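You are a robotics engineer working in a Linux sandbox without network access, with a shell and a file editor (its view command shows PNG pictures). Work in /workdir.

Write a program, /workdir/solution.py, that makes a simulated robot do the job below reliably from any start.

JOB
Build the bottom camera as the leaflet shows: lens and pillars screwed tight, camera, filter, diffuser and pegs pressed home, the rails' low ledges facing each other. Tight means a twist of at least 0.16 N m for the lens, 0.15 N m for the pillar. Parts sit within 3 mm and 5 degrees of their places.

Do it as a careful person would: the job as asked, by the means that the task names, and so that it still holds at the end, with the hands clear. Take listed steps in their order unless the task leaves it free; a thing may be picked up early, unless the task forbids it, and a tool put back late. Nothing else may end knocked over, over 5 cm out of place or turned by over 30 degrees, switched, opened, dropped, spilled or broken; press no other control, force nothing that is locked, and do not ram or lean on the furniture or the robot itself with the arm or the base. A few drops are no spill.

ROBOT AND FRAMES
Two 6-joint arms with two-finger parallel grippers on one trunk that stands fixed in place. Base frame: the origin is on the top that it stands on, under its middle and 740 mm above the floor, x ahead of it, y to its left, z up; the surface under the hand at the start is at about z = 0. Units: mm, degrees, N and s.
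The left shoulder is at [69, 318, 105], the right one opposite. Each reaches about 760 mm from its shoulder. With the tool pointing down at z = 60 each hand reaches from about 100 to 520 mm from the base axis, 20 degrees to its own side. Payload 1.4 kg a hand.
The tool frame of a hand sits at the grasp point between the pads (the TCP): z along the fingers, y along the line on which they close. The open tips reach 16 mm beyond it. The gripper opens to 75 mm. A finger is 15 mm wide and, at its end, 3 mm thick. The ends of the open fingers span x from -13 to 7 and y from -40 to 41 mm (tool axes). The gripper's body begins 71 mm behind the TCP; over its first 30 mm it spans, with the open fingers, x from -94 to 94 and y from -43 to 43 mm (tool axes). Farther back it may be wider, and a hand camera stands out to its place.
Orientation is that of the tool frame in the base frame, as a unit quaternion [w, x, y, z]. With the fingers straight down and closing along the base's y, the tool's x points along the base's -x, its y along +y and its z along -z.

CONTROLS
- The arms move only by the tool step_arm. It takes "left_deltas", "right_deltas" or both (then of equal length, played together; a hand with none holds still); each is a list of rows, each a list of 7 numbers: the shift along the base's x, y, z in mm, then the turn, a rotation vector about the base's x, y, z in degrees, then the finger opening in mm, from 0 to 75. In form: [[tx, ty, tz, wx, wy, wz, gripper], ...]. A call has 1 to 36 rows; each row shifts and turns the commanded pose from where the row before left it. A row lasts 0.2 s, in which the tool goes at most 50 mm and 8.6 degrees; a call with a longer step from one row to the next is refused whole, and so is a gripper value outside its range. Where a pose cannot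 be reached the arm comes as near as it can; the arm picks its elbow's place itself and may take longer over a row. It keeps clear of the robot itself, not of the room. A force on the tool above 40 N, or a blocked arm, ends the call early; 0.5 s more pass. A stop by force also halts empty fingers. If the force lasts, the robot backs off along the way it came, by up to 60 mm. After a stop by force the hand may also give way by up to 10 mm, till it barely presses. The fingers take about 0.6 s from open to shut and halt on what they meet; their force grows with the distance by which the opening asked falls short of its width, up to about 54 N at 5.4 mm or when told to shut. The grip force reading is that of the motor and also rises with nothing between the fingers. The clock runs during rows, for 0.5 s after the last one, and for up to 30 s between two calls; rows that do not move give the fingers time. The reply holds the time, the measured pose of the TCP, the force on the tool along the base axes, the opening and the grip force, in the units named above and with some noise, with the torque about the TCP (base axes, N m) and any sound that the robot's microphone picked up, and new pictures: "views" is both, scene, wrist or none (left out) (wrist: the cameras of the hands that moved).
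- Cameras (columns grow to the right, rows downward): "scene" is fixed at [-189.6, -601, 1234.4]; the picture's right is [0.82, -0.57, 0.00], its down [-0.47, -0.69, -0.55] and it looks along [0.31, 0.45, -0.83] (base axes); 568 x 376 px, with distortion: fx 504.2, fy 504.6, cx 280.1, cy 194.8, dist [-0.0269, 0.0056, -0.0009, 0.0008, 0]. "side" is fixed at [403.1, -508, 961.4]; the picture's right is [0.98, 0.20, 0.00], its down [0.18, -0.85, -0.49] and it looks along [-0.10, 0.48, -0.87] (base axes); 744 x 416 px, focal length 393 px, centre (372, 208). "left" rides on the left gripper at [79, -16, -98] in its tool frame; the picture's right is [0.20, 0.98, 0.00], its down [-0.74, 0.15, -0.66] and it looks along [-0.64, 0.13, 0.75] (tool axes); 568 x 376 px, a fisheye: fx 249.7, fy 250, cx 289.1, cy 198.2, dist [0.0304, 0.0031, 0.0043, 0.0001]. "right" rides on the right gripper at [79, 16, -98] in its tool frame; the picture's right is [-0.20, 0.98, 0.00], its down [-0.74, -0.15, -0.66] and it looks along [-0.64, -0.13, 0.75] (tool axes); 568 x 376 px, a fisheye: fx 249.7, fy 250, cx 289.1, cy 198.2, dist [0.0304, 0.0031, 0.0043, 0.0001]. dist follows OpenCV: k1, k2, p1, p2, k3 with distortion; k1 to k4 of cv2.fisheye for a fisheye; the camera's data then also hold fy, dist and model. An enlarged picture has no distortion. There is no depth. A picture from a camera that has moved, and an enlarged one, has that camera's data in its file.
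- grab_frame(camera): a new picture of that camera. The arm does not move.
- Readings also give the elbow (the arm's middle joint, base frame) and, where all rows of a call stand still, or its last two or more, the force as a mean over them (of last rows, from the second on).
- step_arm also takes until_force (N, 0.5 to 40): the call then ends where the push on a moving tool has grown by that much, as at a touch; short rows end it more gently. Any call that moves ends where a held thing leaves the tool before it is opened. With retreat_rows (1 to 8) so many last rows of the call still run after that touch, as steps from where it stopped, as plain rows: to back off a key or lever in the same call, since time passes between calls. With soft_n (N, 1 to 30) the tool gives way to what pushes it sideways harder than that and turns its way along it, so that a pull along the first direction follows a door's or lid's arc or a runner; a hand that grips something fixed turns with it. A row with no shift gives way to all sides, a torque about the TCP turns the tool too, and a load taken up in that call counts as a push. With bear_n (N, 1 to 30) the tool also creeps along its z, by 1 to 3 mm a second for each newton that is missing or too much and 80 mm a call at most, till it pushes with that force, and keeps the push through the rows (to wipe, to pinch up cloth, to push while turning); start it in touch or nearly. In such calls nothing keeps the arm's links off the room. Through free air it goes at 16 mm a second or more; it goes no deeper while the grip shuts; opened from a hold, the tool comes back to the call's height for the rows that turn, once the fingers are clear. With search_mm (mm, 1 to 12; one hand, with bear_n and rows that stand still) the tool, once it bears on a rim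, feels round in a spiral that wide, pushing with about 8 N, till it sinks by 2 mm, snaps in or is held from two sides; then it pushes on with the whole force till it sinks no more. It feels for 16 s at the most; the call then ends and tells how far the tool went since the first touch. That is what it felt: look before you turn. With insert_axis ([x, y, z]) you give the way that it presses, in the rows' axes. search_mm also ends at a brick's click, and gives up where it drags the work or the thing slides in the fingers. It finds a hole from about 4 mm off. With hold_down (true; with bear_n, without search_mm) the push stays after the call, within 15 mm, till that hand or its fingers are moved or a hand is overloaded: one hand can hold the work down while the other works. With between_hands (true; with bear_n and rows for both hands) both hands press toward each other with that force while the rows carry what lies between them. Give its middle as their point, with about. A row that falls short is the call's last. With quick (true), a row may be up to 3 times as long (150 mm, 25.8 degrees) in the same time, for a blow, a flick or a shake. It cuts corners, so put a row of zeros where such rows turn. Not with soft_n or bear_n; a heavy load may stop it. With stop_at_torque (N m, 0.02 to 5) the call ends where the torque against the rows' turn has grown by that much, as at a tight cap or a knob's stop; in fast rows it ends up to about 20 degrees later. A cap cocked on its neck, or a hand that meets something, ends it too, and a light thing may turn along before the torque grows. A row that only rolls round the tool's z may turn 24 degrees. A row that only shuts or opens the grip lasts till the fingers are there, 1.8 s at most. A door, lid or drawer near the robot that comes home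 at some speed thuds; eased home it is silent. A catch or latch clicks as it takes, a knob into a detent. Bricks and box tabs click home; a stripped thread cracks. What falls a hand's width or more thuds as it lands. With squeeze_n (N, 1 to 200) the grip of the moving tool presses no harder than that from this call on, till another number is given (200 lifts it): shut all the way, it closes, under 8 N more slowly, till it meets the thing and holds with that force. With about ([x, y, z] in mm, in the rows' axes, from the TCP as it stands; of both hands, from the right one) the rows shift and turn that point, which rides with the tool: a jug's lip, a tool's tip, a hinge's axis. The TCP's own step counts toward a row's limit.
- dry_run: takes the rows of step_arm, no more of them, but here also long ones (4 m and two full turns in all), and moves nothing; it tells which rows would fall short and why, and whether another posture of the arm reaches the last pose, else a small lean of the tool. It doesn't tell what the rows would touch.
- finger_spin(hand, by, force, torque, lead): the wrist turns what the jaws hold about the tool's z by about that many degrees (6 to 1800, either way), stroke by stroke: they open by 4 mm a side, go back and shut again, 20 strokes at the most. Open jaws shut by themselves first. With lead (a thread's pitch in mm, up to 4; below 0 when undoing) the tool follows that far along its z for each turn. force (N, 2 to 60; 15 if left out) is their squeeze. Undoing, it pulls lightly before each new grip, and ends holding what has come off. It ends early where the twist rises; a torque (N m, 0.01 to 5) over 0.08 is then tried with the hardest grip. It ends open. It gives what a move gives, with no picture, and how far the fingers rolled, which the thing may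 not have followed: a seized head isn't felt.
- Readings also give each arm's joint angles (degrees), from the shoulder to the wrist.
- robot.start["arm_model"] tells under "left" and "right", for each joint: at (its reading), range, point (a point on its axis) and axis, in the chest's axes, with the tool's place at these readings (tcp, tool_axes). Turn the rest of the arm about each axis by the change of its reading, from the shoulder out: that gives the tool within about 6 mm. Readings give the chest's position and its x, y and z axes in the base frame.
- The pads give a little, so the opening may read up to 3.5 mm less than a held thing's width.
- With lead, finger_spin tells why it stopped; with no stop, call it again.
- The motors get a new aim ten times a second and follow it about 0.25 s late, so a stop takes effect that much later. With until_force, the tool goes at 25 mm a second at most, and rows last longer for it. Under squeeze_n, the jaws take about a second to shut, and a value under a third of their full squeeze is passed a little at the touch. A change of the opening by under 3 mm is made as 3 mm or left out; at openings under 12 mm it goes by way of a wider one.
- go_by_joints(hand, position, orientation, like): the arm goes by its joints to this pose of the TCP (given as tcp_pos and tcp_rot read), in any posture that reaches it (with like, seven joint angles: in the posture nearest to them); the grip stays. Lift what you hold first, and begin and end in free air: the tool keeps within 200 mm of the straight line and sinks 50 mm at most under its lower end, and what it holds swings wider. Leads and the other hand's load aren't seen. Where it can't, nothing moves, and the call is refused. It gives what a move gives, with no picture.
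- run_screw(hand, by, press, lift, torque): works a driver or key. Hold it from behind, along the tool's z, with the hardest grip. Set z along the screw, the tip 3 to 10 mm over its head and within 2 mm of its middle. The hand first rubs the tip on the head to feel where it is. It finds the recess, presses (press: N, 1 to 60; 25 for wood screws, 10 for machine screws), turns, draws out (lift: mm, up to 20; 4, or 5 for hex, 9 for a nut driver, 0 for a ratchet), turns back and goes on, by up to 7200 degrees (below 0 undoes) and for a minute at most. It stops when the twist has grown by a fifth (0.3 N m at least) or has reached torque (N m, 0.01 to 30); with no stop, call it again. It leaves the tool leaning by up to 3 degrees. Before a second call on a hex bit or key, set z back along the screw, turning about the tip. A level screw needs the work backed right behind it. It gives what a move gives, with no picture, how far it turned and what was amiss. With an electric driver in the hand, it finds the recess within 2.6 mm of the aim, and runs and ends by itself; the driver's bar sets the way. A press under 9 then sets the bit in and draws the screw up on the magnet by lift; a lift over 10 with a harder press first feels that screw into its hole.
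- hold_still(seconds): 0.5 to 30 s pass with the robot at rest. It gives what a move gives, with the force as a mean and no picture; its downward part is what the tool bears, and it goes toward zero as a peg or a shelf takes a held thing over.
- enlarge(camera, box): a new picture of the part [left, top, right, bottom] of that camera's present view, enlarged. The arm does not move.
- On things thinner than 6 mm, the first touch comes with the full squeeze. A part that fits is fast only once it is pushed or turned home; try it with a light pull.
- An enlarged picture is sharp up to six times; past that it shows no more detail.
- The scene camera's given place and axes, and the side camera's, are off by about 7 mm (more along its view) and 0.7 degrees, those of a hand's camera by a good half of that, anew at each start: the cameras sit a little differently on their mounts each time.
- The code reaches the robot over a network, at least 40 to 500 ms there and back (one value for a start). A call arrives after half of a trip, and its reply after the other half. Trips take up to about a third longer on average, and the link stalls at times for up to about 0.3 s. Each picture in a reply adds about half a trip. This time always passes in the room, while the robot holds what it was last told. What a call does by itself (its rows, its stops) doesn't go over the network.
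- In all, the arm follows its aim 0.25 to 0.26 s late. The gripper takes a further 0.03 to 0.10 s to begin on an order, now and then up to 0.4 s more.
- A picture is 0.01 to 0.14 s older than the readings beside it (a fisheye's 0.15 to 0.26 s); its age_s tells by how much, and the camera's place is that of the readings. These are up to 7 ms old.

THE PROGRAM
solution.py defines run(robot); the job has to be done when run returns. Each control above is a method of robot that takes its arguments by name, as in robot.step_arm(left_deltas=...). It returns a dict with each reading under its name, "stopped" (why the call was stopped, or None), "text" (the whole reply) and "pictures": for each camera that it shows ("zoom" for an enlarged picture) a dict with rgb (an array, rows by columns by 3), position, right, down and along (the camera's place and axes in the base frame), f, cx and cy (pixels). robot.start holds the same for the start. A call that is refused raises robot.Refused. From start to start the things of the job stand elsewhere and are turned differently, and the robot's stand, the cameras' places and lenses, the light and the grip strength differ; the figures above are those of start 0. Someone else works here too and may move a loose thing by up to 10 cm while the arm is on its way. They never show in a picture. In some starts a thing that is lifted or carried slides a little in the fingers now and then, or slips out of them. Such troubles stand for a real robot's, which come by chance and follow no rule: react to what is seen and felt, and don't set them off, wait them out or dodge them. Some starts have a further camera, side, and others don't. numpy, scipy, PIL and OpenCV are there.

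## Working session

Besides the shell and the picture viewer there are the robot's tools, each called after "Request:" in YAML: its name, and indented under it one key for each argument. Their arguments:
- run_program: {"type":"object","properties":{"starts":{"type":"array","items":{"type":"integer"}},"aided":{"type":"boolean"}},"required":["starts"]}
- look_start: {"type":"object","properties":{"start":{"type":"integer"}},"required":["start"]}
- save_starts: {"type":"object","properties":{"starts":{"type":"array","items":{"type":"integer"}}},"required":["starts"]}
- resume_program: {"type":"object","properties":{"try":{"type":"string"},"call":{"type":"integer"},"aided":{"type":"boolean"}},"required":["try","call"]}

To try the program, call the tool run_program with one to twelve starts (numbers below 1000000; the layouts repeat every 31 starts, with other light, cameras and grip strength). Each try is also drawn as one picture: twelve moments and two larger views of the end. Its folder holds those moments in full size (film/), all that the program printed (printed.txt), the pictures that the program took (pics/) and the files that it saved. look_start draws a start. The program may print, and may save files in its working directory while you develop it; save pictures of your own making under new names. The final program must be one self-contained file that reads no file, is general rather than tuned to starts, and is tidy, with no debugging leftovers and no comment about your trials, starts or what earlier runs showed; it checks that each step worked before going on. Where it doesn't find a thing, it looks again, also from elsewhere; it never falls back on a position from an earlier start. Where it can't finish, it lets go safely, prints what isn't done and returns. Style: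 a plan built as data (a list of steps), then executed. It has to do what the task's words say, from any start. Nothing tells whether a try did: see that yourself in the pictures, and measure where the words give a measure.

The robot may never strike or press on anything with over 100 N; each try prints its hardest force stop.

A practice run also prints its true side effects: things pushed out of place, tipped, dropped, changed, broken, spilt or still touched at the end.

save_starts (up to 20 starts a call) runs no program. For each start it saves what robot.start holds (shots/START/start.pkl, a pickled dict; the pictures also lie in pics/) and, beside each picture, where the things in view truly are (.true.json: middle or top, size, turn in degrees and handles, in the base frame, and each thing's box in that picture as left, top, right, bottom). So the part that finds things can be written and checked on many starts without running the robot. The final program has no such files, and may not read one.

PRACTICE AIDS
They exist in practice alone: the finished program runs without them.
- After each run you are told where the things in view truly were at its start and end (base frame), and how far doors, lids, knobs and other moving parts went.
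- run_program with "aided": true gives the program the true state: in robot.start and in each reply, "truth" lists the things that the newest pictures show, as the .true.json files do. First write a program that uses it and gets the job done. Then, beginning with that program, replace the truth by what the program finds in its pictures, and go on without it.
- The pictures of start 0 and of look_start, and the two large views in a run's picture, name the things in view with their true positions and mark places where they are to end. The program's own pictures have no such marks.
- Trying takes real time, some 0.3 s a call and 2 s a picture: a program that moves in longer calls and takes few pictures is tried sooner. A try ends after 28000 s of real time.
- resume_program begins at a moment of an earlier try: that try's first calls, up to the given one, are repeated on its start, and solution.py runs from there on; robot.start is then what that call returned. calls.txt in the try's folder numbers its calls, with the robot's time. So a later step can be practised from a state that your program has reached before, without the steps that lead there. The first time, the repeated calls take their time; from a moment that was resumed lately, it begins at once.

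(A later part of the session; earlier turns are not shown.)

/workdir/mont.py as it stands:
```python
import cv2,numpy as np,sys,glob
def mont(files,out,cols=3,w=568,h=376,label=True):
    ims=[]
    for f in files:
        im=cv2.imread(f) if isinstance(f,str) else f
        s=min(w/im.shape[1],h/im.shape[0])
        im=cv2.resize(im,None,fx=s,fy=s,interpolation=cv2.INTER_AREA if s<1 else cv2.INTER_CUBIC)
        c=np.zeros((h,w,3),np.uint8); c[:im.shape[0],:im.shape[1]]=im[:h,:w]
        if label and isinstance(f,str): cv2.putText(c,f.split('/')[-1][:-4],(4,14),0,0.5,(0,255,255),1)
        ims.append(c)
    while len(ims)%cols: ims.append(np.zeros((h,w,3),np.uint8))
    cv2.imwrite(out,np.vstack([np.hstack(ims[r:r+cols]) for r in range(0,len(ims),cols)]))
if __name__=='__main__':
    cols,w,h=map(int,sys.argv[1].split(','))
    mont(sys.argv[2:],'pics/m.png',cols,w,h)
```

```bash
cd /workdir; cat dev/src/75_find.py; sed -n '/^\[61[0-9] /,/^\[65[0-9] 175/p' runs/042_start23/log.txt | cut -c1-200 | head -70
```

```text
# ---------------------------------------------------------------- finding things

LEVELS = (0, 0, 7, 14, 30, 60, 100, 130)    # heights at which a fallen part is sought


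@dataclass(eq=False)
class Sighting:
    kind: Kind
    pose: np.ndarray
    sigma: tuple
    merit: float    # from 0 to 1: how well it agrees with the pictures

    @property
    def middle(self):
        return apply(self.pose, self.kind.shape.centroid())


class Scan:
    """A whole picture, of a hand's camera or the scene's, in which things are sought by colour and edges.

    A pixel's tints are its brightness, red less green and blue less green, as logarithms, and
    taken against those of the table, which cancels the light and the camera's colour cast."""

    def __init__(self, cell, arm=None, sought=None):
        self.cell, self.arm = cell, arm
        self.view = arm.picture() if arm else View(cell.robot.start["pictures"]["scene"])
        self.camera = arm.camera_place.pose if arm else self.view.read_pose
        grid = np.moveaxis(np.mgrid[:self.view.size[1]:4, :self.view.size[0]:4][::-1], 0, -1)
        self.rays = self.view.rays(grid.reshape(-1, 2))
        self.shown = self.uncovered([sought])
        logs = np.log(cv2.GaussianBlur(self.view.rgb.astype(np.float32), (0, 0), 0.8) + 15)
        tints = logs @ np.float32([(1 / 3, 1, 0), (1 / 3, -1, -1), (1 / 3, 0, 1)])
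        sample = tints[::4, ::4].reshape(-1, 3)[self.shown & self.level(0)[1]]
        if len(sample) < 50:
            raise Trouble("the table is out of sight")
        sample = sample[np.abs(sample[:, 0] - np.median(sample[:, 0])) < 0.4]
        greenest = sample[sample[:, 1:].sum(1) <= np.percentile(sample[:, 1:].sum(1), 30)]
        self.tints = tints - np.median(greenest, axis=0)
        self.open = cv2.resize(np.float32(self.shown.reshape(grid.shape[:2])), tuple(self.view.size))
        if sought:
            unlike = [part for part in cell.parts if not part.kind.resembles(sought.kind)]
            unexplained = np.float32(self.uncovered([sought, *unlike]).reshape(grid.shape[:2]))
            self.traces = self.mask(sought.kind.colour, cv2.resize(unexplained, tuple(self.view.size)))

    def uncovered(self, without):
        """At which of every fourth pixel no known thing is seen, but for the parts named."""
        shown = self.rays[:, 2] > 0.5
        if self.arm:
            shown &= ~self.cell.hidden(self.arm, apply(inv(self.camera), self.level(0)[0]), without, 3)
        return shown

    def level(self, height):
        """Where every fourth pixel's ray meets a level, and which of these are near and over the table."""
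        depth = (self.camera[2, 3] - height) / np.maximum(-self.rays @ self.camera[2, :3], 0.05)
        points = apply(self.camera, self.rays * depth[:, None])
        near = depth < 680 if self.arm else norm(points - 250 * EX, axis=1) < 400
        return points, near & self.cell.bench.is_on(points)

    def mask(self, colour, where=None):
        mask = np.float32(cv2.inRange(self.tints, *map(np.float32, colour)) > 0)
        return cv2.GaussianBlur(mask, (0, 0), 1.2) * (self.open if where is None else where)

    def sample(self, maps, points):
        uv = self.view.pixels(apply(inv(self.camera), points)).clip(-9, 9999)
        return cv2.remap(maps, uv.astype(np.float32), None, cv2.INTER_LINEAR)

    def patches(self, kind, rest):
        """Poses at rest in which a kind's colour fills its shape, with bare table round it."""
        middle, inside, around = kind.probes(rest)
        size, extent = kind.shape.bounds()[1], np.ptp(apply(rest, kind.shape.scatter()), axis=0)
        maps = np.dstack([self.mask(kind.colour), self.mask(BARE), self.open])
        points, good = self.level(middle[2] + inside[:, 2].mean())
        good &= maps[::4, ::4, 0].ravel() > 0.4

        def poses(places):
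            return pose(places * (1, 1, 0) + middle * EZ, places * EZ)

        def scores(places):
            within, beside = (self.sample(maps, apply(poses(places), each)).mean(1) for each in (inside, around))
            within, beside = (each / each[:, 2:].clip(0.7) for each in (within, beside))
            return within[:, 0] * beside[:, 1] - beside[:, 0] / 2

        if not good.any():
            return []
        yaws = RANDOM.uniform(-180, 180, 1200)
        offsets = apply(turned(EZ, yaws), RANDOM.choice(inside, (1200, 1)))[:, 0]
        places = np.c_[(RANDOM.choice(points[good], 1200) - offsets)[:, :2], yaws]
        for width in (1, 0.6, 0.3, 0.15, 0):
            values, peaks = scores(places), []
            while len(peaks) < 5 and values.max() > 0.16 - 0.1 * width:
                peaks.append((values.max(), places[values.argmax()]))
                apart = apply(inv(poses(peaks[-1][1])), places)
                values[(np.abs(apart) < 0.8 * extent + 8)[:, :2].all(1)] = 0
            if not peaks:
                return []
            places = np.array([place for _, place in peaks])
            jitter = RANDOM.normal(size=(90, 1, 3)) * width * (3 + size / 20, 3 + size / 20, 3 + 300 / size)
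            places = np.vstack([places, *(places + jitter)])
        return [(value, poses(place) @ pose(-middle) @ rest) for value, place in peaks if value > 0.4 * peaks[0][0]]

    def find(self, kind):
        """Sightings of a kind that lies on the table as it is laid out."""
        sightings = []
        for value, T in self.patches(kind, kind.rests[0]):
            quality, T, _ = max((self.cell.try_out(self.arm, self.view, kind, each, loosely(kind))
                                 for each in kind.lookalikes(T)), key=lambda tried: tried[0])
            if quality > 0.3:
                sightings.append(Sighting(kind, T, loosely(kind), quality * np.sqrt(value)))
        return sightings


def seek(cell, scans, part, rest):
    """Sightings of a lost part that lies about as at rest, on anything, from its colour in several scans."""
    kind, things = part.kind, Obstacles(cell.things([part]), cell.bench)
    middle, inside, around = kind.probes(rest)
    balls, size = kind.shape.balls(), kind.shape.bounds()[1]
    balls = balls[np.linspace(0, len(balls) - 1, 40).astype(int)]
    maps = [(scan, np.dstack([scan.traces, np.maximum(scan.open, scan.traces)])) for scan in scans]

    def poses(places):
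        return pose(places[..., :3], places[..., 3:] * (1, 1, 0)) @ turned(EZ, places[..., 5]) @ pose(-middle) @ rest

    def scores(places):
        T = poses(places) @ inv(rest) @ pose(middle)
        within, beside = (sum(scan.sample(both, apply(T, each)).mean(1) for scan, both in maps)
                          for each in (inside, around[:32]))
        gaps = things.gaps(apply(poses(places), balls[:, :3]), balls[:, 3])
        return (within[:, 0] - beside[:, 0] / 2) / (within[:, 1] + 0.4) \
            - (np.abs(gaps) - 2).clip(0) / 40 - norm(places[:, 3:5], axis=1) / 300

    seeds = [points[near & (scan.traces[::4, ::4].ravel() > 0.4)] for scan in scans
             for points, near in (scan.level(middle[2] + level) for level in LEVELS)]
    if not any(map(len, seeds)):
        return []
    places = np.c_[RANDOM.choice(np.vstack(seeds), 4000), np.zeros((4000, 2)), RANDOM.uniform(-180, 180, 4000)]
    for width in (1.5, 1, 1, 0.6, 0.4, 0.2, 0):
        values, peaks = scores(places), []
        for _ in range(2 + int(4 * width)):
            peaks.append((values.max(), places[values.argmax()]))
            values[norm(places[:, :3] - peaks[-1][1][:3], axis=1) < size / 2] = -9
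        places = np.array([place for _, place in peaks])
        jitter = RANDOM.normal(size=(150, 1, 6)) * width * (4 + size / 20, 4 + size / 20, 3, 5, 5, 3 + 300 / size)
        places = np.vstack([places, *(places + jitter * (RANDOM.random((150, 1, 6)) < 0.6))])
    sightings = []
    for value, place in peaks:
        is_flat = abs(place[2] - middle[2]) < 4.5 and norm(place[3:5]) < 9
        if is_flat:
            place[2:5] = middle[2], 0, 0
        if value > 0.3:
            sightings.append(Sighting(kind, poses(place), resting(4 + size / 16, 7) if is_flat else (5, 5, 4, 6, 6, 7), value))
    return sightings


def overviews(cell, side, sought=None):
    """Scans of the whole bench from high above it, with the wrists tipped to one side."""
    for arm in cell.arms:
        for heading in range(120, -31, -30):
            posture = MIRROR[arm.side] * (heading, 105, -82, 0, -42 * side, -90 * side)
            if cell.is_free(arm, posture):
                with suppress(Trouble):
                    cell.make_room(arm)
                    cell.travel(arm, posture)
                    yield Scan(cell, arm, sought)


def depth_in_others(cell, kind, T, sought):
    """How deep a thing at T would lie within the known things."""
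    balls = kind.shape.balls()
    return -Obstacles(cell.things([sought]), cell.bench).gaps(apply(T, balls[:, :3])[None], balls[:, 3], floor=-99)[0]


def likeliest(cell, sightings, sought=None):
    """One sighting for each place, the best supported first, but none inside a known thing."""
    def near(one):
        return [other for other in sightings if other.kind is one.kind and norm(other.middle - one.middle) < 20]

    sightings = sorted(sightings, key=lambda one: -one.merit - 0.1 * sum(other.merit for other in near(one)))
    while sightings:
        best = sightings[0]
        same = near(best)
        sightings = [other for other in sightings if other not in same]
        if depth_in_others(cell, best.kind, best.pose, sought) < 16:
            yield best


def evidence_against(view, kind, fit, flip, hidden):
    """How much a picture speaks for a fit and against the same flipped."""
    if np.allclose(flip, pose()):
        return 0
    evidence = fit.evidence(view.fit(kind.shape, fit.pose @ flip, np.eye(6), hidden) or fit, kind.detail)
    if kind.knurl:
        evidence += 8 * (view.stripes(fit.pose, *kind.knurl) - view.stripes(fit.pose @ flip, *kind.knurl))
    return evidence


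def confirm(cell, sighting, part=None):
    """Looks at a sighting from close by; if it is real, the part (or a new one) is put there."""
    kind, ways = sighting.kind, sighting.kind.lookalikes(sighting.pose, fallen=part is not None)
    best, doubts = 0, 4.0 * ~kind.is_usual(ways)
    for attempt in range(4):
        arm = cell.visit(sighting.middle, anew=attempt > 0)
        view = arm.picture(apply(sighting.pose, kind.shape.corners() * 1.2))
        cell.observe_rest(arm, view, [part])
        qualities, poses, fits = zip(*(cell.try_out(arm, view, kind, T, sighting.sigma, [part]) for T in ways))
        way = int(np.argmax(qualities))
        if qualities[way] > max(0.45, best - 0.1):
            flips = inv(ways[way]) @ ways
            ways = poses[way] @ flips
            doubts += [evidence_against(view, kind, fits[way], flip, lambda points: cell.hidden(arm, points, [part]))
                       for flip in flips]
            doubts += 50 * (qualities[way] - 0.2 - np.array(qualities)).clip(0)
        best = max(best, *qualities)
        cell.robot.p('   CONFIRM', kind.name, sighting.middle, round(sighting.merit, 2), np.array(qualities), doubts)
        if best < 0.35 + 0.07 * attempt or best > 0.45 and depth_in_others(cell, kind, ways[0], part) > 8:
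            return None
        if best > 0.6 - 0.02 * attempt and (doubts < doubts.min() + 9).sum() == 1:
            break
    part = part or cell.add(kind, pose(), np.zeros(6))
    part.reset(ways[doubts.argmin()], sighting.sigma)
    cell.observe(arm, view, part)
    return part


def find_base(cell):
    """Seeks the base from above, then from close by; gives it with the arm that sees it."""
    for side in (1, -1, 1):
        sightings = []
        for scan in overviews(cell, side):
            sightings += scan.find(BASE)
            if any(sighting.merit > 0.6 for sighting in sightings):
                break
        for sighting in itertools.islice(likeliest(cell, sightings), 4):
            arm = cell.visit(sighting.middle, distance=280)
            for closer in itertools.islice(likeliest(cell, Scan(cell, arm).find(BASE)), 2):
                base = cell.add(BASE, closer.pose, resting(15, 7))
                if cell.observe(arm, arm.picture(base.outline()), base, least_quality=0.55):
                    return arm, base
                cell.parts.remove(base)
    raise Trouble("the base can't be found")


def calibrate_on_base(cell):
    """Finds the base and, by looking at it from several sides, the errors of both arms."""
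    first, base = find_base(cell)
    for arm in sorted(cell.arms, key=lambda each: each is not first):
        cell.make_room(arm)
        for distance in (300, 280, 230, 230, 230):
            posture = cell.vantage(arm, base.middle, distance, anew=True)
            if posture is not None:
                cell.travel(arm, posture)
                cell.look(arm, base)


def survey(cell, stock):
    """Finds the base, the leaflet and as many things of each kind as stock tells."""
    cell.bench.find_top(Scan(cell))
    for arm in cell.arms:
        arm.renew_aim()
        cell.calibrate_hand(arm)
        arm.follow([np.array([arm.angles[0], 105, -82, 0, 0, 0])])
    calibrate_on_base(cell)
    missing = dict(stock)
    for side in (1, -1, 1):
        sightings = []
        for scan in overviews(cell, side):
            cell.bench.note(scan)
            sightings += [sighting for kind in missing for sighting in scan.find(kind)]
        cell.bench.find_leaflet()
        for kind in missing:
            for sighting in itertools.islice(likeliest(cell, [s for s in sightings if s.kind is kind]), 8):
                part = confirm(cell, sighting)
                for place in PEG_PLACES if part and kind is FULL_HOLDER else ():
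                    part.kind = HOLDER
                    cell.add(PEG, pose(place), (1, 1, 1.5, 0.3, 0.3, 0), part)
                missing[kind] -= part is not None
                if not missing[kind]:
                    break
        missing = {kind: count for kind, count in missing.items() if count}
        if not missing:
            cell.wary = False
            return
    raise Trouble("not found: " + ", ".join(kind.name for kind in missing))


def locate(cell, part):
    """Makes sure of where a part is, and seeks it if it is gone."""
    def is_found(more_scans=()):
        scans.extend(more_scans)
        sightings = [sighting for rest in (*kind.rests, *kind.falls) for sighting in seek(cell, scans, part, rest)]
        return any(confirm(cell, sighting, part) for sighting in sorted(sightings, key=lambda one: -one.merit)[:5])

    def is_as_known():
        return part.parent or kind is BASE or confirm(cell, Sighting(kind, part.pose, resting(2, 2), 1), part)

    cell.wary, kind, scans, seen = True, part.kind, [], 0
    for anew, distance in ((False, 230), (True, 260), (True, 300)):
        with suppress(Trouble):
            if seen < 2:
                arm = cell.visit(part.middle, anew, distance)
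                seen += cell.look(arm, part) > 0.5
                scans.append(Scan(cell, arm, part))
    found = seen == 2 and is_as_known() or is_found() or any(is_found(overviews(cell, side, part)) for side in (1, -1))
    cell.wary = False
    if not found:
        raise Trouble(f"the {kind.name} can't be found")


[610 1667]      obs pillar OK  q0.75 v0.7 s0 [-0.06  0.11  0.02  0.24  0.19  0.03] 0.06s
[610 1667]      obs ring light OK  q0.79 v0.6 s32 [-4.49 -3.22  6.52 -0.92  0.43 -0.37] 0.87s
[610 1667]       miss [ 1.82  5.94 11.73  2.04  0.54  0.44] sag [0. 0. 0. 0. 0. 0.]
[612 1671]      obs pillar OK  q0.74 v0.7 s0 [0.02 0.05 0.01 0.14 0.12 0.02] 0.06s
[612 1671]      obs ring light BAD q0.40 v0.5 s3 [-0.07  0.13  0.77  0.4   0.15 -0.15] 0.04s
[612 1671]       miss [ 0.7   0.13 -4.64  0.62  0.39  0.07] sag [-0.03  0.46 -0.23  0.38 -0.12  0.08]
[614 1674]      obs pillar OK  q0.74 v0.7 s0 [ 0.06  0.02 -0.    0.05  0.01  0.  ] 0.07s
[614 1674]      obs ring light BAD q0.42 v0.5 s4 [-0.16  0.13  1.32  0.31  0.16 -0.15] 0.06s
[614 1674]       miss [ 0.88  0.28 -4.2   0.55  0.39 -0.  ] sag [-0.08  0.68 -0.33  0.61 -0.13  0.15]
[618 1683]      obs pillar OK  q0.74 v1.0 s5 [ 0.31 -0.93  1.95 -0.1   0.17  0.02] 0.48s
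[618 1683]      obs ring light OK  q0.81 v0.5 s1 [-0.23 -0.89  0.28 -0.28 -0.17  0.01] 0.06s
[623 1701]      obs pillar OK  q0.57 v1.0 s5 [-0.2  -1.58  1.4  -0.02  0.45  0.01] 0.82s
[623 1701]       miss [-2.12  5.05 13.02  0.39  0.16  0.1 ] sag [0. 0. 0. 0. 0. 0.]
[625 1705]      obs pillar OK  q0.56 v1.0 s8 [ 0.3  -0.96  1.05  0.08 -0.02 -0.01] 1.07s
[625 1705]       miss [-1.61  1.87  0.63 -0.38 -0.44  0.48] sag [-0.04 -0.7   0.17 -0.05 -0.01  0.23]
[625 1705]       miss [-1.59  1.86 31.63 -0.38 -0.44  0.48] sag [-0.04 -0.7   0.17 -0.05 -0.01  0.23]
[627 1709]      obs pillar OK  q0.68 v1.0 s2 [-0.08 -0.29  0.54 -0.39  0.17  0.01] 0.75s
[627 1709]       miss [-2.32  1.49 -0.75  0.44  0.66 -0.09] sag [-0.14 -0.6   0.26  0.04  0.04  0.12]
[629 1714]      obs pillar OK  q0.70 v1.0 s1 [-0.18 -0.45  0.11 -0.26  0.15  0.  ] 0.60s
[629 1714]       miss [-1.56  1.03 -2.21  0.33  0.64 -0.01] sag [-0.2  -0.33  0.38 -0.03  0.09  0.04]
[631 1718]      obs pillar OK  q0.66 v1.0 s1 [ 0.09 -0.35  0.19 -0.19  0.1   0.  ] 0.80s
[631 1718]       miss [-0.6  -0.08 -0.3  -0.15  0.05 -0.14] sag [-0.27 -0.36  0.42 -0.12  0.16 -0.06]
[634 1722]      obs pillar OK  q0.74 v0.8 s1 [ 0.57 -0.37 -0.22 -0.02 -0.22 -0.01] 0.45s
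[634 1722]      obs ring light OK  q0.97 v0.2 s7 [-0.21  2.26 -1.35  0.06  0.03 -0.01] 0.77s
[635 1726]    TEXT step_arm stopped in row 5 (right hand): the held thing left the tool; the commanded pose is now the measured one
[635 1726] TROUBLE the arm was stopped: stopped in row 5 (right hand): the held thing left the tool; the commanded pose is now the measured one
[644 1738]      obs pillar BAD q0.08 v1.0 s8 [ 13.85  -4.62   0.19  -0.02  -0.01 -10.72] 1.36s
[647 1744]      obs pillar BAD q0.19 v1.0 s9 [ 16.08 -15.4    0.18  -0.04  -0.09   1.93] 1.53s
[650 1750]      obs pillar BAD q0.17 v0.9 s5 [ 11.2  -16.89  -0.21  -0.02   0.07  10.55] 1.59s
```

```bash
cd /workdir; cat dev/src/6_world.py
```

```text
# ---------------------------------------------------------------- the cell

MIRROR = {"left": np.ones(6), "right": np.array([-1, 1, 1, 1, -1, -1])}


class Bench:
    """The table, with a map of where its bare top has been seen, and the leaflet on it.

    Its frame lies at the middle of the back edge, with x pointing into the wall behind it."""

    HALF = np.array([405, 650])
    GRID = np.moveaxis(np.mgrid[-600:1100:5, -1100:1100:5, 0:1], 0, -1)[:, :, 0].astype(float)

    def __init__(self):
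        self.pose, self.bare = pose(750 * EX), np.zeros(self.GRID.shape[:2], bool)
        self.leaflet = None

    def is_on(self, points, T=None):
        return (np.abs(apply(inv(self.pose if T is None else T), points)[..., :2] + self.HALF * (1, 0))
                < self.HALF + 25).all(-1)

    def is_bare(self, points):
        cells = np.round((np.nan_to_num(points[..., :2]) - self.GRID[0, 0, :2]) / 5).astype(int)
        return self.bare[tuple(np.moveaxis(cells.clip(0, np.subtract(self.bare.shape, 1)), -1, 0))]

    def note(self, scan):
        near = norm(self.GRID - scan.camera[:3, 3], axis=-1) < 750
        self.bare |= (scan.sample(scan.mask(BARE), self.GRID) > 0.7) & near & self.is_on(self.GRID)

    def best_pose(self, low, high, score):
        """The flat pose with the highest score, from ranges of x, y and turn in the bench's frame."""
        tried = RANDOM.uniform(low, high, (10000, 3))
        for width in (20, 8, 3, 0):
            poses = self.pose @ pose(tried * (1, 1, 0), tried * EZ)
            best = np.argsort(-score(poses))[:10]
            tried = (tried[best] + width * RANDOM.normal(size=(100, 1, 3)) * (1, 1, 0.15)).reshape(-1, 3)
        return poses[best[0]]

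    def find_top(self, scan):
        """Places the table round all that a picture of the whole scene shows of its colour."""
        top = 2 * scan.mask(BARE) - scan.open
        seen = RANDOM.choice(self.GRID[scan.sample(top, self.GRID) > 0.5], 100)
        corners = np.array(CORNERS + CORNERS[:1]) * self.HALF
        rim = np.vstack([np.linspace(a, b, 20)[1:-1] for a, b in zip(corners, corners[1:])])
        inside, outside = (np.c_[rim * (1 + step / self.HALF) - self.HALF * (1, 0), 0 * rim[:, 0]] for step in (-20, 20))
        self.pose = self.best_pose((-550, -700, -70), (150, 700, 70), lambda poses: 3 * self.is_on(seen, poses).mean(1)
                                   + (scan.sample(top, apply(poses, inside)).clip(0)
                                      * scan.sample(-top, apply(poses, outside)).clip(0)).mean(1))

    def find_leaflet(self):
        """Places the leaflet's lower edge by the gap that it leaves in the map."""
        front = [(0, y, 0) for y in range(-200, 201, 16)]
        rim = np.array(front + [(x, y, 0) for x in range(8, 100, 10) for y in (-211, 211)])
        outward = np.array([-EX] * len(front) + [-EY, EY] * 10)
        self.leaflet = self.best_pose((-290, -400, -20), (-110, 400, 20), lambda poses: sum(
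            np.sign(step) * self.is_bare(apply(poses, rim + step * outward)).sum(1) for step in (-15, -5, 5, 15)))

    def things(self):
        """The wall and the leaflet; until that is seen, every place where it may stand."""
        foot, half = (self.pose @ pose(-250 * EX), 400) if self.leaflet is None else (self.leaflet, 216)
        return [(self.pose, Shape().solid((0, -2000, -2000), (2000, 2000, 2000))),
                (foot @ turned(EY, 28.5), Shape().solid((-8, -half, -80), (150, half, 315)))]


class Cell:
    """What is known of the arms and of the things round them, and how it is kept up to date."""

    def __init__(self, robot):
        self.robot, self.state, self.bench = robot, State(), Bench()
        self.arms = [Arm(self, side) for side in ("left", "right")]
        self.parts = []
        self.wary = True        # whether things may lie about that are not known
        self.loose = 0          # press fits that are still to snap, or were heard to pop

    def add(self, kind, T, sigma, parent=None):
        self.parts.append(Part(self.state, kind, T, sigma, parent))
        return self.parts[-1]

    def the(self, kind):
        return next(part for part in self.parts if part.kind is kind)

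    def things(self, without=()):
        """Poses and shapes of what stands on the bench, but for the parts named."""
        column = Shape().solid((-60, -60, 40), (60, 60, 150), True).solid((-45, -45, 0), (45, 45, 40), True)
        column.solid((-40, -100, 0), (40, 100, 20))
        mast = Shape().solid((-55, -55, 0), (55, 55, 130), True).solid((-200, -40, 130), (35, 40, 900))
        return self.bench.things() + [(pose(), mast)] + [(arm.mount.value, column) for arm in self.arms] + [
            (part.pose, part.shape) for part in self.parts
            if part not in without and not isinstance(part.parent, Arm)]

    def obstacles(self, arm, without=(), alone=False):
        """Everything that an arm must keep clear of; alone, as if the other arm made room."""
        posed = self.things(without)
        if self.wary:
            posed.append((pose(), Shape().solid((-2000, -2000, -2000), (2000, 2000, 80))))
        for other in self.arms:
            if other is not arm and not alone:
                hand = apply(other.pose, np.array([(0, 0, -20), (-44, 0, -75), (65, 0, -105), (-44, 0, -150)]))
                for centre in np.vstack([other.limbs(other.angles)[0], hand]):
                    posed.append((pose(centre), Shape().solid((-55,) * 3, (55,) * 3, True)))
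        return Obstacles(posed, self.bench)

    def hidden(self, arm, points, without=(), margin=-0.3):
        """Which points, in the camera's frame, the fingers or the known parts hide, but for those named."""
        camera, eye = arm.camera_place.pose, arm.camera_place.value
        hidden = Fingers(float(arm.reading("grip_width"))).hides(eye[:3, 3], apply(eye, points), margin + 1)
        rays = unit(points)
        for part in self.parts:
            T, (middle, size) = inv(part.pose) @ camera, part.shape.bounds()
            behind = ~hidden & (norm(np.cross(rays, apply(inv(T), middle)), axis=1) < size + margin)
            if part not in without and behind.any():
                hidden[behind] = part.shape.hides(T[:3, 3], apply(T, points[behind]), margin)
        return hidden

    def try_out(self, arm, view, kind, T, sigma, without=()):
        """Fits a thing that may lie at about T, learning nothing; gives quality, pose and fit."""
        with self.state.undone():
            part = Part(self.state, kind, T, sigma)
            fit = self.observe(arm, view, part, lambda points: self.hidden(arm, points, without), 0)
            return fit.quality * min(1, fit.share + 0.4) if fit else 0, part.pose, fit

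    def observe(self, arm, view, part, hidden=None, least_quality=0.38, play=()):
        """Fits a part in a picture and, if that is convincing, learns from it.

        Where the fit is doubtful, it tries whether the part has moved by about play."""
        expected, J, covariance = self.state.relative(arm.camera_place, part)
        centre = part.shape.bounds()[0]
        ray = inv(expected)[:3, 3] - centre
        noise = np.diag([0.12, 0.12, 0.12, 0.3, 0.3, 0.3]) ** 2
        noise[:3, :3] += np.outer(ray, ray) * 0.003 ** 2
        noise = adjoint(pose(centre)) @ noise @ adjoint(pose(centre)).T
        hidden = hidden or (lambda points: self.hidden(arm, points, [part]))
        fit = view.fit(part.shape, expected, covariance + noise, hidden)
        for sigma in play:
            if fit and (fit.quality < 0.55 or fit.surprise > 15):
                moved = J[:, part.index] @ part.spread(sigma) @ J[:, part.index].T
                other = view.fit(part.shape, expected, covariance + noise + moved, hidden)
                if other and other.quality > 0.45 and other.merit > fit.merit + 0.1 - 0.005 * fit.surprise:
                    part.loosen(sigma)
                    fit = other
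        if fit is None or fit.quality < least_quality or fit.surprise > 40:
            return None
        self.state.update(J, fit.information, fit.pull, noise)
        return fit

    def observe_rest(self, arm, view, without):
        """Fits the few parts that show largest in a picture."""
        to_camera = inv(arm.camera_place.pose)
        rest = [part for part in self.parts
                if part not in (arm.held, *without) and view.shows(apply(to_camera, part.middle))]
        rest.sort(key=lambda part: norm(apply(to_camera, part.middle)) / part.shape.bounds()[1])
        for part in rest[:4]:
            self.observe(arm, view, part, least_quality=0.6)

    def look(self, arm, part, support=None):
        """Takes a close picture of a part, and of its seat on a support; tells how well the part fits."""
        outline = part.outline()
        view = arm.picture(np.vstack([outline, outline - 20 * EZ]) if support else outline)
        fit = self.observe(arm, view, part, play=part.play())
        if support:
            self.observe(arm, view, support, least_quality=0.45)
        self.observe_rest(arm, view, (part, support))
        return fit.quality if fit else 0

    def calibrate_hand(self, arm):
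        """Finds how the camera sits on the hand from the outline of its fingers."""
        for opening in (75, 40):
            shape = Fingers(arm.set_grip(opening))
            fingers = Part(self.state, Kind("fingers", shape), np.eye(4), np.zeros(6), arm)
            view = arm.picture(apply(arm.pose, np.array([(0, -55, -10), (0, 55, -10)])))
            self.observe(arm, view, fingers, lambda points: np.zeros(len(points), bool))

    # Paths

    def load(self, arm):
        """Balls, in the tool frame, that fill what the hand holds."""
        if arm.held:
            balls = arm.held.shape.balls()
            return np.c_[apply(arm.held.value, balls[:, :3]), balls[:, 3]]

    def vantage(self, arm, target, distance, anew=False):
        """A posture from which the arm's camera sees a point well; anew, from another side."""
        count = 1500
        camera = turned(EZ, RANDOM.uniform(-180, 180, count)) @ turned(EX, RANDOM.uniform(125, 180, count)) \
            @ turned(EZ, RANDOM.uniform(-180, 180, count))
        camera = pose(target) @ camera @ pose(np.outer(RANDOM.uniform(0.85, 1.3, count), -distance * EZ)) \
            @ turned(EX, -20)
        postures = arm.solve(camera @ inv(arm.camera_place.value))
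        good = (arm.linkage.slack(postures) > 5) & (np.abs(postures[:, 4]) < 60)
        postures, sights = postures[good], unit(camera[good, :3, 3] - target)
        if not len(postures):
            return None
        gaps = np.minimum(*arm.gaps(postures, self.obstacles(arm), 75, self.load(arm)))
        cost = norm(postures - arm.angles, axis=1) + 1e6 * (gaps < 25)
        if anew:
            cost += 600 * (sights @ unit(arm.camera_place.pose[:3, 3] - target) - 0.7).clip(0)
        return postures[cost.argmin()] if cost.min() < 1e6 else None

    def path(self, arm, goal):
        """Joint postures that lead an arm to a goal and keep clear of everything."""
        obstacles, start = self.obstacles(arm), arm.angles.copy()
        opening, load = float(arm.reading("grip_width")), self.load(arm)
        ends = np.array([start, goal])
        end_gaps = np.minimum(*arm.gaps(ends, obstacles, opening, load))
        end_places, slack = arm.tool(ends)[:, :3, 3], min(0, arm.linkage.slack(ends).min() - 1)

        def free(a, b):
            way = np.linspace(a, b, int(np.abs(b - a) @ (1, 1, 0.8, 0.6, 0.6, 0.3) / 2.5) + 2)
            places = arm.tool(way)[:, :3, 3]
            from_ends = norm(places[:, None] - end_places, axis=2)
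            needed = np.minimum(25, (end_gaps - 2 + 0.2 * from_ends).min(1))
            return arm.linkage.slack(way).min() > slack and (np.min(arm.gaps(way, obstacles, opening, load), 0) > needed).all()

        return connect(start, goal, free, arm.linkage)[1:]

    def travel(self, arm, goal):
        """Takes an arm to a joint posture."""
        if arm.linkage.slack(goal[None])[0] < -2:
            raise Trouble("a place is out of reach")
        for tolerance in (2, 3, 5):
            arm.sag[:] = 0
            arm.follow(np.repeat(self.path(arm, goal), 2, axis=0), 35, rest=1)
            if np.abs(arm.angles - goal).max() < tolerance:
                return
            self.robot.p('RENEW', arm.angles - goal)
            arm.renew_aim()
        raise Trouble("the arm doesn't get to where it is sent")

    def is_free(self, arm, posture):
        return np.min(arm.gaps(posture[None], self.obstacles(arm, alone=True), 75)) > 25

    def park(self, arm):
        postures = [MIRROR[arm.side] * (heading, 110, -100, 30, 0, 0) for heading in range(60, 141, 20)]
        posture = next((each for each in postures if self.is_free(arm, each)), postures[-1])
        if np.abs(arm.angles - posture).max() > 5:
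            self.travel(arm, posture)
        arm.grasp = arm.held and arm.grasp

    def make_room(self, arm):
        self.park(self.arms[1 - self.arms.index(arm)])

    def visit(self, point, anew=False, distance=230):
        """Takes an arm to a good view of a point, if it can the nearer empty one, and returns it."""
        for arm in sorted(self.arms, key=lambda arm: (bool(arm.held), norm(arm.linkage.foot - point))):
            self.make_room(arm)
            for farther in (1, 1.3, 1.6):
                posture = self.vantage(arm, point, farther * distance, anew)
                if posture is not None:
                    self.travel(arm, posture)
                    return arm
        raise Trouble("a place is out of sight")


def connect(start, goal, free, linkage):
    """A short chain of postures from start to goal with free links; grows a tree from each end."""
    if free(start, goal):
        return [start, goal]
    trees = [[[start]], [[goal]]]
    for attempt in range(1500):
        grown, other = trees[attempt % 2], trees[1 - attempt % 2]
        root = grown[RANDOM.integers(len(grown))]
        if attempt % 3:
            posture = root[-1] + RANDOM.uniform(0.3, 2) * RANDOM.normal((0, 8, 3, 0, 0, 0), (8, 8, 10, 14, 10, 14))
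        else:
            posture = start + RANDOM.random(6) * (goal - start)
            posture[1:4] = RANDOM.normal(*(((100, -100, 45), 20), ((130, -85, 15), 7))[attempt // 6 % 2])
            root = min(grown, key=lambda chain: norm(chain[-1] - posture))
        if linkage.slack(posture) < 3 or abs(posture[4]) > 70 or not free(root[-1], posture):
            continue
        grown.append(root + [posture])
        for chain in sorted(other, key=lambda chain: norm(chain[-1] - posture))[:2]:
            if free(posture, chain[-1]):
                way = (grown[-1] + chain[::-1])[::-1 if attempt % 2 else 1]
                short = [way[0]]
                while len(way) > 1:
                    way = way[next(i for i in range(len(way) - 1, 0, -1) if i == 1 or free(way[0], way[i])):]
                    short.append(way[0])
                return short
    raise Trouble("no free path")
```

```bash
cd /workdir; cat dev/src/5_parts.py | sed -n '1,400p'; ls runs/042_start23/pics | sed -n '1,3p'; ls runs/042_start23/pics | awk -F_ '$1>=630 && $1<=690' | grep png | tr '\n' ' '
```

```text
# ---------------------------------------------------------------- parts

STRAIGHT = (pose(),)
SPARE_COST = 10


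@dataclass(eq=False)
class Grasp:
    tool: np.ndarray    # the tool's pose in the part's frame
    width: float
    cost: float
    mounts: bool        # whether the part can be mounted while held so
    play: float = 13    # how much wider than the part the fingers open
    lay: object = None  # for a spare grasp, the pose in which the part is let go again

    @property
    def opening(self):
        return self.width + self.play


def grasps(centre, width, tilts, depth=6, yaws=(0,), mount_tilt=30, cost=0):
    """Grasps that close on centre, depth beyond the TCP, leaning about the closing line."""
    return [Grasp(pose(centre) @ turned(EZ, yaw) @ turned(EY, 180 - tilt) @ pose((0, 0, -depth)),
                  width, cost + min(abs(tilt), abs(abs(tilt) - 90)) / 30, abs(tilt) <= mount_tilt)
            for yaw in yaws for tilt in tilts]


def collar_grasps():
    """Grasps of the plate, the better the more of the base the hand's camera sees past its edge."""
    found = grasps((0, 0, 12), 50, UPRIGHT_TILTS + (38,), 11, range(0, 180, 15))
    for grasp in found:
        overhang = (np.abs(apply(grasp.tool, np.array([79, 0, -98]))[:2]) - (84, 66)).max()
        grasp.cost += np.clip(15 - overhang, 0, 20) / 10
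    return found


def spares(found, turn, lay):
    """Grasps, turned within the part's frame, that only serve to move it to where the usual ones fit."""
    return [Grasp(turn @ grasp.tool, grasp.width, grasp.cost + SPARE_COST, False, 7, lay) for grasp in found]


def righting_grasps(roll):
    """Grasps of a rail that has rolled over; let go at a lean, it drops back by a quarter turn."""
    side, lay = np.sin(np.radians(roll)).round(), turned(EX, roll - 58 * np.sign(roll))
    lay = raised(lay, 1 - apply(lay, rail_shape().corners())[:, 2].min())
    centres, width = ([(x, -5 * side, 4.5) for x in (-67, 67)], 10) if side else ([(x, 0, -2.5) for x in (-67, 67)], 14)
    return spares([grasp for centre in centres for grasp in grasps(centre, width, (0, 15, -15), 11.5, (0, 180))],
                  turned(EX, -roll), lay)


def skews(height, *angles):
    """Poses that lean both ways about a part's x axis, which is across the closing line."""
    return about(height * EZ, EX, (0, *angles, *np.negative(angles)))


def lying(radius):
    return pose((0, 0, radius), (0, 90, 0))


@dataclass(eq=False)
class Kind:
    name: str
    shape: Shape
    colour: tuple = ()  # least and greatest tints, see Scan
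    symmetry: int = 2   # how many turns about z leave it the same; ROUND for any
    weight: float = 0
    grasps: list = ()
    rests: list = STRAIGHT      # how it can lie on the table; the first is how it is laid out
    falls: list = ()    # how else it may come to rest after a fall
    rolls: list = STRAIGHT      # and rolled over how, looking much the same
    spares: list = ()
    top: tuple = ()     # height of the face that the fingertips press on, and their opening
    skews: list = STRAIGHT      # how far off it may lie for the closing fingers to put it straight
    marks: object = None        # points that show its colour, if not all of it does
    knurl: tuple = ()           # radius and heights of a knurled stretch that tells its ends apart
    detail: float = 3.3         # by how much, at the least, edges differ that tell its ends apart

    @property
    def turns(self):
        return turned(EZ, np.arange(self.symmetry) * 360 / self.symmetry)

    @property
    def stands(self):
        """The rests in which it touches the table, so that it can be set down in them."""
        return [rest for rest in self.rests if apply(rest, self.shape.corners())[:, 2].min() < 1]

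    def resembles(self, other):
        lows, highs = zip(self.colour, other.colour)
        return (np.max(lows, 0) < np.min(highs, 0)).all()

    def probes(self, rest):
        """The middle of a thing at rest, and from there points that show its colour and points round it."""
        middle = apply(rest, self.shape.centroid())
        body = apply(rest, self.shape.scatter()) - middle
        around = body * (1 + (32, 32, 0) / np.ptp(body, axis=0))
        beside = ~self.shape.hides(apply(inv(rest), 1e5 * EZ), apply(inv(rest), around + middle), 3)
        return middle, body[:64] if self.marks is None else self.marks - middle, around[beside][:64]

    def lookalikes(self, T, fallen=False):
        """A pose and those that are easily taken for it: end for end, crosswise, or rolled over."""
        if self.symmetry > 2 and 45 < lean(T) < 135:
            return T @ about(self.shape.centroid(), EX, (0, 180))
        turns = turned(EZ, (0, 180 / self.symmetry) if self.symmetry <= 2 else (0,))
        return np.vstack([T @ roll @ turns for roll in (self.rolls if fallen else self.rolls[:1])])

    def is_usual(self, T):
        return np.abs(lean(T)[..., None] - lean(np.array(self.rests))).min(-1) < 25


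BARE = (-0.6, -0.035, -0.035), (0.3, 0.03, 0.03)
GREY = (-0.45, 0.03, 0.01), (1, 0.15, 0.15)
WHITE = (0.25, 0.03, -0.04), (1, 0.2, 0.15)
BLACK = (-3, -0.05, -0.05), (-0.65, 0.15, 0.15)
BLUE = (-3, -1, 0.22), (1, 0, 1.5)
RED = (-2, 0.3, -0.2), (1, 2, 0.15)
ORANGE = (-2, 0.25, -1.5), (1, 0.8, -0.08)
YELLOW = (-0.7, 0.12, -2), (1, 0.38, -0.5)
BRASS = (-2, 0.08, -0.9), (1, 0.34, -0.17)

ROUND = 24
UPRIGHT_TILTS = (0, 10, -10, 20, -20, 30, -30)
ANY_TILTS = UPRIGHT_TILTS + tuple(s * t for t in (40, 48, 55, 62, 75, 90, 105, 120) for s in (1, -1))
LYING_TILTS = tuple(s * t for t in (35, 50, 70, 90, 110, 130, 145) for s in (1, -1))
PEG_PLACES = [(x, 0, 6) for x in (-75, -25, 25, 75)]

BASE = Kind("base", base_shape(), GREY)
HOLDER = Kind("peg holder", holder_shape(), BLACK)
FULL_HOLDER = Kind("peg holder", holder_shape(PEG_PLACES), BRASS,
                   marks=np.vstack(apply(pose(PEG_PLACES), peg_shape().scatter()[:12])))
CAMERA = Kind("camera", camera_shape(), BLUE, 4, 1.5, grasps((0, 0, 24), 44, ANY_TILTS),
              [pose(), lying(22)], top=(45, 27))
LENS = Kind("lens", lens_shape(), BLACK, ROUND, 1, grasps((0, 0, 29), 34, ANY_TILTS, 7)
            + grasps((0, 0, 33), 34, (-44, -48), 9), [lying(17), pose()], [pose(7.5 * EZ, 38.7 * EY)],
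            about(24 * EZ, EX, (0, 180)), top=(48, 23), skews=skews(29, 15, 30))
FILTER = Kind("filter", filter_shape(), ORANGE, ROUND, 0.2, grasps((0, 0, 7), 38, UPRIGHT_TILTS, 11), top=(12, 30))
PILLAR = Kind("pillar", pillar_shape(), GREY, ROUND, 1,
              grasps((0, 0, 66), 26, UPRIGHT_TILTS, 4) + grasps((0, 0, 54), 26, ANY_TILTS[7:], 9, mount_tilt=0)
              + grasps((0, 0, 54), 26, (40, 55, 75, 105, 125), 12.5, mount_tilt=0, cost=2),
              [lying(13), pose()], skews=skews(54, 15, 30), knurl=(13, 59, 75),
              spares=spares(grasps((0, 0, 15), 26, LYING_TILTS, 12) + grasps((0, 0, 89), 7, LYING_TILTS, 10, cost=1),
                            pose(), lying(13)))
PLATE = Kind("plate", plate_shape(), BLACK, 2, 2, collar_grasps(), [pose(12 * EZ), pose()])
LIGHT = Kind("ring light", light_shape(), RED, ROUND, 1.5, grasps((0, 36, 21), 20, UPRIGHT_TILTS, 8, (0, 180))
             + grasps((0, 35, 24), 22, (38, 44, 50), 11, (0, 180)))
DIFFUSER = Kind("diffuser", diffuser_shape(), WHITE, ROUND, 0.5,
                grasps((0, 33.7, 13), 25, UPRIGHT_TILTS + (38, 43, 47), 12, (0, 180)), top=(16, 60))
PEG = Kind("peg", peg_shape(), BRASS, ROUND, 0.6, grasps((0, 0, 42), 14, UPRIGHT_TILTS + (40, -40), 6, mount_tilt=40)
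           + grasps((0, 0, 42), 14, ANY_TILTS[9:], 12, mount_tilt=75, cost=1),
           [lying(7), pose()], skews=skews(42, 15, 30), detail=0.5,
           spares=spares(grasps((0, 33.5, 0), 68, (0,), 11, (0, 180)), turned(EX, 90), lying(7)))
RAIL = Kind("rail", rail_shape(), YELLOW, 1, 0.5,
            [grasp for x in (0, -42, 42) for z, tilts in ((7, UPRIGHT_TILTS), (10.5, (38,)))
             for grasp in grasps((x, 0, z), 14, tilts, 11, (0, 180), mount_tilt=40, cost=abs(x) / 25)],
            rolls=about(7.5 * EZ, EX, (0, 90, 180, 270)), skews=skews(3, 5, 10),
            spares=[grasp for roll in (90, -90, -180) for grasp in righting_grasps(roll)])


def resting(shift, turn):
    """Standard deviations for a thing that lies flat."""
    return shift, shift, 0.15, 0.15, 0.15, turn


def loosely(kind):
    """Standard deviations for a thing that has only been seen as a patch of colour."""
    return (5, 5, 4, 3, 3, 5) if kind is PLATE else resting(10 if kind is FULL_HOLDER else 5, 7)


class Part(Unknown):
    """A thing whose pose is tracked: on the table, in a hand, or on the base."""

    def __init__(self, state, kind, T, sigma, parent=None):
        self.kind = kind
        super().__init__(state, T, sigma, parent)

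    @property
    def shape(self):
        return self.kind.shape

    def spread(self, sigma):
        """In a hand the part turns about the pads, in a seat about its foot, else about its middle."""
        pivot = self.value[:3, 3] if self.parent else apply(self.value, self.shape.bounds()[0])
        pivot = 8 * EZ if isinstance(self.parent, Arm) else pivot
        root = adjoint(pose(pivot - self.value[:3, 3])) * sigma
        return root @ root.T

    def play(self):
        """By how much the part may move unseen, in steps: in a hand, on the assembly, or on the table."""
        if isinstance(self.parent, Arm):
            return [(4, 0.4, 4, 1.5, 9, 4), (7, 2, 7, 12, 20, 12)]
        return [(1.5, 1.5, 3, 2.5, 2.5, 3) if self.parent else resting(7, 9)]

    def lose(self):
        """Notes that the part has fallen, to somewhere below."""
        self.reset(pose(self.middle * (1, 1, 0)) @ self.kind.rests[0], resting(1, 1))

    @property
    def middle(self):
        return apply(self.pose, self.shape.bounds()[0])

    def outline(self):
        return apply(self.pose, self.shape.corners())


000_left.json
000_left.png
000_right.json
634_zoom.png 636_zoom.png 642_zoom.png 644_zoom.png 652_zoom.png 657_zoom.png 659_zoom.png 661_zoom.png 663_zoom.png 665_zoom.png 668_zoom.png 670_zoom.png 672_zoom.png 674_zoom.png 678_zoom.png 684_zoom.png 686_zoom.png 688_zoom.png 690_zoom.png 
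```

```bash
cd /workdir; sed -n '630,660p' runs/042_start23/texts.txt | cut -c1-260; ls runs/042_start23/ov | awk '$1>="0630" && $1<="0692"' | tr '\n' ' '; ls runs/042_start23/pics | grep png | awk -F_ '$1>=636 && $1<=688' | tr '\n' ' '; python mont.py 3,480,330 runs/042_start23/ov/0634.jpg runs/042_start23/ov/0644.jpg runs/042_start23/ov/0647.jpg runs/042_start23/ov/0650.jpg runs/042_start23/ov/0653.jpg runs/042_start23/ov/0655.jpg
```

```text
630 step_arm {'right_deltas': (11, [0.3, -0.5, 1.1, -0.2, -0.2, 0.0])} [] ('r', [-39.6, -21.4, 0.0, 133.7, 66.6, 88.2, 40.8], [-1.7, -0.9, 2.2], [0.06, -0.01, 0.04], 39.2)
631 enlarge {'camera': 'right'} []
632 step_arm {'right_deltas': (3, [0.0, 0.0, 0.0, 0.0, -0.0, 0.0]), 'squeeze_n': 200} [] ('r', [-39.6, -21.4, 0.0, 133.7, 66.5, 88.2, 40.8], [-0.4, -0.8, 3.6], [-0.02, 0.08, 0.04], 24.8)
633 step_arm {'right_deltas': (6, [2.0, -0.5, 36.1, -1.1, -1.5, -0.0])} [] ('r', [-39.2, -22.3, 0.0, 128.3, 73.1, 88.3, 41.0], [-0.3, -0.5, -3.2], [-0.01, -0.03, 0.04], 24.8)
634 enlarge {'camera': 'right'} []
635 step_arm {'right_deltas': (19, [19.0, 251.5, 8.1, -2.4, 6.2, 81.3])} ['stopped in row 5 (right hand): the held thing left the tool; the commanded pose is now the measured one'] ('r', [-31.8, -19.7, 0.0, 121.9, 81.8, 89.0, 37.8], [0.2, -1.4, 0.2], [0.03, 0.
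636 go_by_joints {'hand': 'left', 'position': [204.70000000000007, 560.3000000000001, 186.29999999999995], 'orientation': [0.29499070793904736, -0.48098484921587065, 0.8059746121995673, 0.17899436176640518]} [] ('l', [-60.5, -20.6, 0.0, 114.2, 46.4, 91.0, 0.7]
637 step_arm {'right_deltas': (3, [0.0, 0.0, 0.0, -0.0, -0.0, 0.0]), 'squeeze_n': 200} [] ('r', [-31.8, -19.7, 0.0, 122.0, 81.8, 89.0, 37.8], [0.3, -0.4, -0.1], [-0.02, -0.03, -0.01], 0.0)
638 step_arm {'right_deltas': (1, [-2.5, 1.7, -6.3, 1.2, 1.6, -1.1])} [] ('r', [-32.1, -19.2, 0.0, 122.5, 81.8, 89.0, 37.9], [-0.7, -0.4, 1.9], [-0.04, 0.03, 0.06], 0.0)
639 step_arm {'right_deltas': (3, [0.0, 0.0, 0.0, 0.0, 0.0, -0.0]), 'squeeze_n': 200} [] ('r', [-32.1, -19.1, 0.0, 122.5, 81.9, 89.0, 37.9], [0.3, 0.1, 2.1], [-0.04, 0.04, 0.03], 39.0)
640 step_arm {'right_deltas': (3, [0.0, 0.0, 0.0, 0.0, 0.0, -0.0]), 'squeeze_n': 200} [] ('r', [-32.1, -19.1, 0.0, 122.5, 81.9, 89.0, 37.9], [0.3, 0.2, 0.0], [-0.05, 0.0, 0.02], 39.0)
641 step_arm {'right_deltas': (8, [10.9, -5.2, 30.7, -0.8, -1.9, -0.5])} [] ('r', [-32.0, -18.0, 0.0, 115.9, 86.0, 88.8, 38.5], [-2.8, 1.7, -1.9], [-0.03, 0.01, 0.02], 39.0)
642 go_by_joints {'hand': 'right', 'position': [193.99999999999994, -347.5, 145.09999999999994], 'orientation': [-0.0349984076086801, 0.5769737482916654, 0.8159628745337939, 0.008999590527946256]} [] ('r', [-31.9, -18.0, 0.0, 115.9, 85.9, 88.9, 38.5], [-0.4, -
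643 step_arm {'right_deltas': (4, [43.6, -20.5, -7.1, 5.0, -6.9, -8.4])} [] ('r', [-37.6, -12.0, 0.0, 114.8, 79.2, 81.1, 40.2], [-1.7, 2.7, -2.5], [-0.05, 0.09, 0.04], 39.0)
644 enlarge {'camera': 'right'} []
645 grab_frame {'camera': 'right'} []
646 step_arm {'right_deltas': (15, [-46.1, 18.1, 11.9, -16.7, -23.6, 96.3])} [] ('r', [-25.4, -30.7, 0.0, 119.6, 80.1, 76.4, -44.3], [0.9, -1.9, 2.1], [-0.04, 0.01, -0.04], 39.0)
647 enlarge {'camera': 'right'} []
648 grab_frame {'camera': 'right'} []
649 step_arm {'right_deltas': (12, [15.3, 64.3, -4.4, -19.7, 3.5, -52.8])} [] ('r', [16.1, -23.9, 0.0, 119.0, 82.3, 109.4, 47.1], [-1.7, -1.6, -2.3], [0.07, -0.02, 0.03], 39.0)
650 enlarge {'camera': 'right'} []
651 grab_frame {'camera': 'right'} []
652 step_arm {'right_deltas': (9, [-71.9, 133.8, -21.3, 32.2, 29.8, 16.8])} [] ('r', [31.1, -12.3, 0.0, 122.2, 81.1, 69.5, 43.1], [0.8, -0.2, 1.2], [-0.1, 0.01, -0.03], 39.0)
653 enlarge {'camera': 'right'} []
654 step_arm {'right_deltas': (15, [-53.8, -48.8, 26.0, 19.4, -35.4, 86.0])} [] ('r', [69.2, -39.2, 0.0, 122.8, 82.5, 82.2, -7.0], [1.4, 0.2, 2.4], [0.02, 0.03, 0.01], 39.0)
655 enlarge {'camera': 'right'} []
656 step_arm {'right_deltas': (6, [6.0, 46.5, -17.7, -10.1, 5.0, 21.5])} [] ('r', [74.1, -18.6, 0.0, 119.1, 81.1, 79.7, -23.4], [-0.1, -2.3, -2.2], [-0.04, -0.05, -0.08], 39.0)
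657 enlarge {'camera': 'right'} []
658 step_arm {'right_deltas': (5, [2.5, 8.5, 1.5, 11.2, -0.2, 18.0])} [] ('r', [74.4, -23.5, 0.0, 119.4, 78.2, 76.3, -41.5], [1.4, 1.7, 2.8], [-0.08, -0.04, -0.05], 39.0)
659 enlarge {'camera': 'right'} []
660 step_arm {'right_deltas': (25, [119.9, -420.3, 53.2, 4.0, -27.4, -179.1])} [] ('r', [-61.0, -19.8, 0.0, 114.1, 46.5, 89.7, -0.4], [-0.9, 1.4, -1.7], [0.08, 0.03, 0.05], 39.0)
0631.jpg 0634.jpg 0644.jpg 0647.jpg 0650.jpg 0653.jpg 0655.jpg 0657.jpg 0659.jpg 0688.jpg 0690.jpg 636_zoom.png 642_zoom.png 644_zoom.png 652_zoom.png 657_zoom.png 659_zoom.png 661_zoom.png 663_zoom.png 665_zoom.png 668_zoom.png 670_zoom.png 672_zoom.png 674_zoom.png 678_zoom.png 684_zoom.png 686_zoom.png 688_zoom.png 
```

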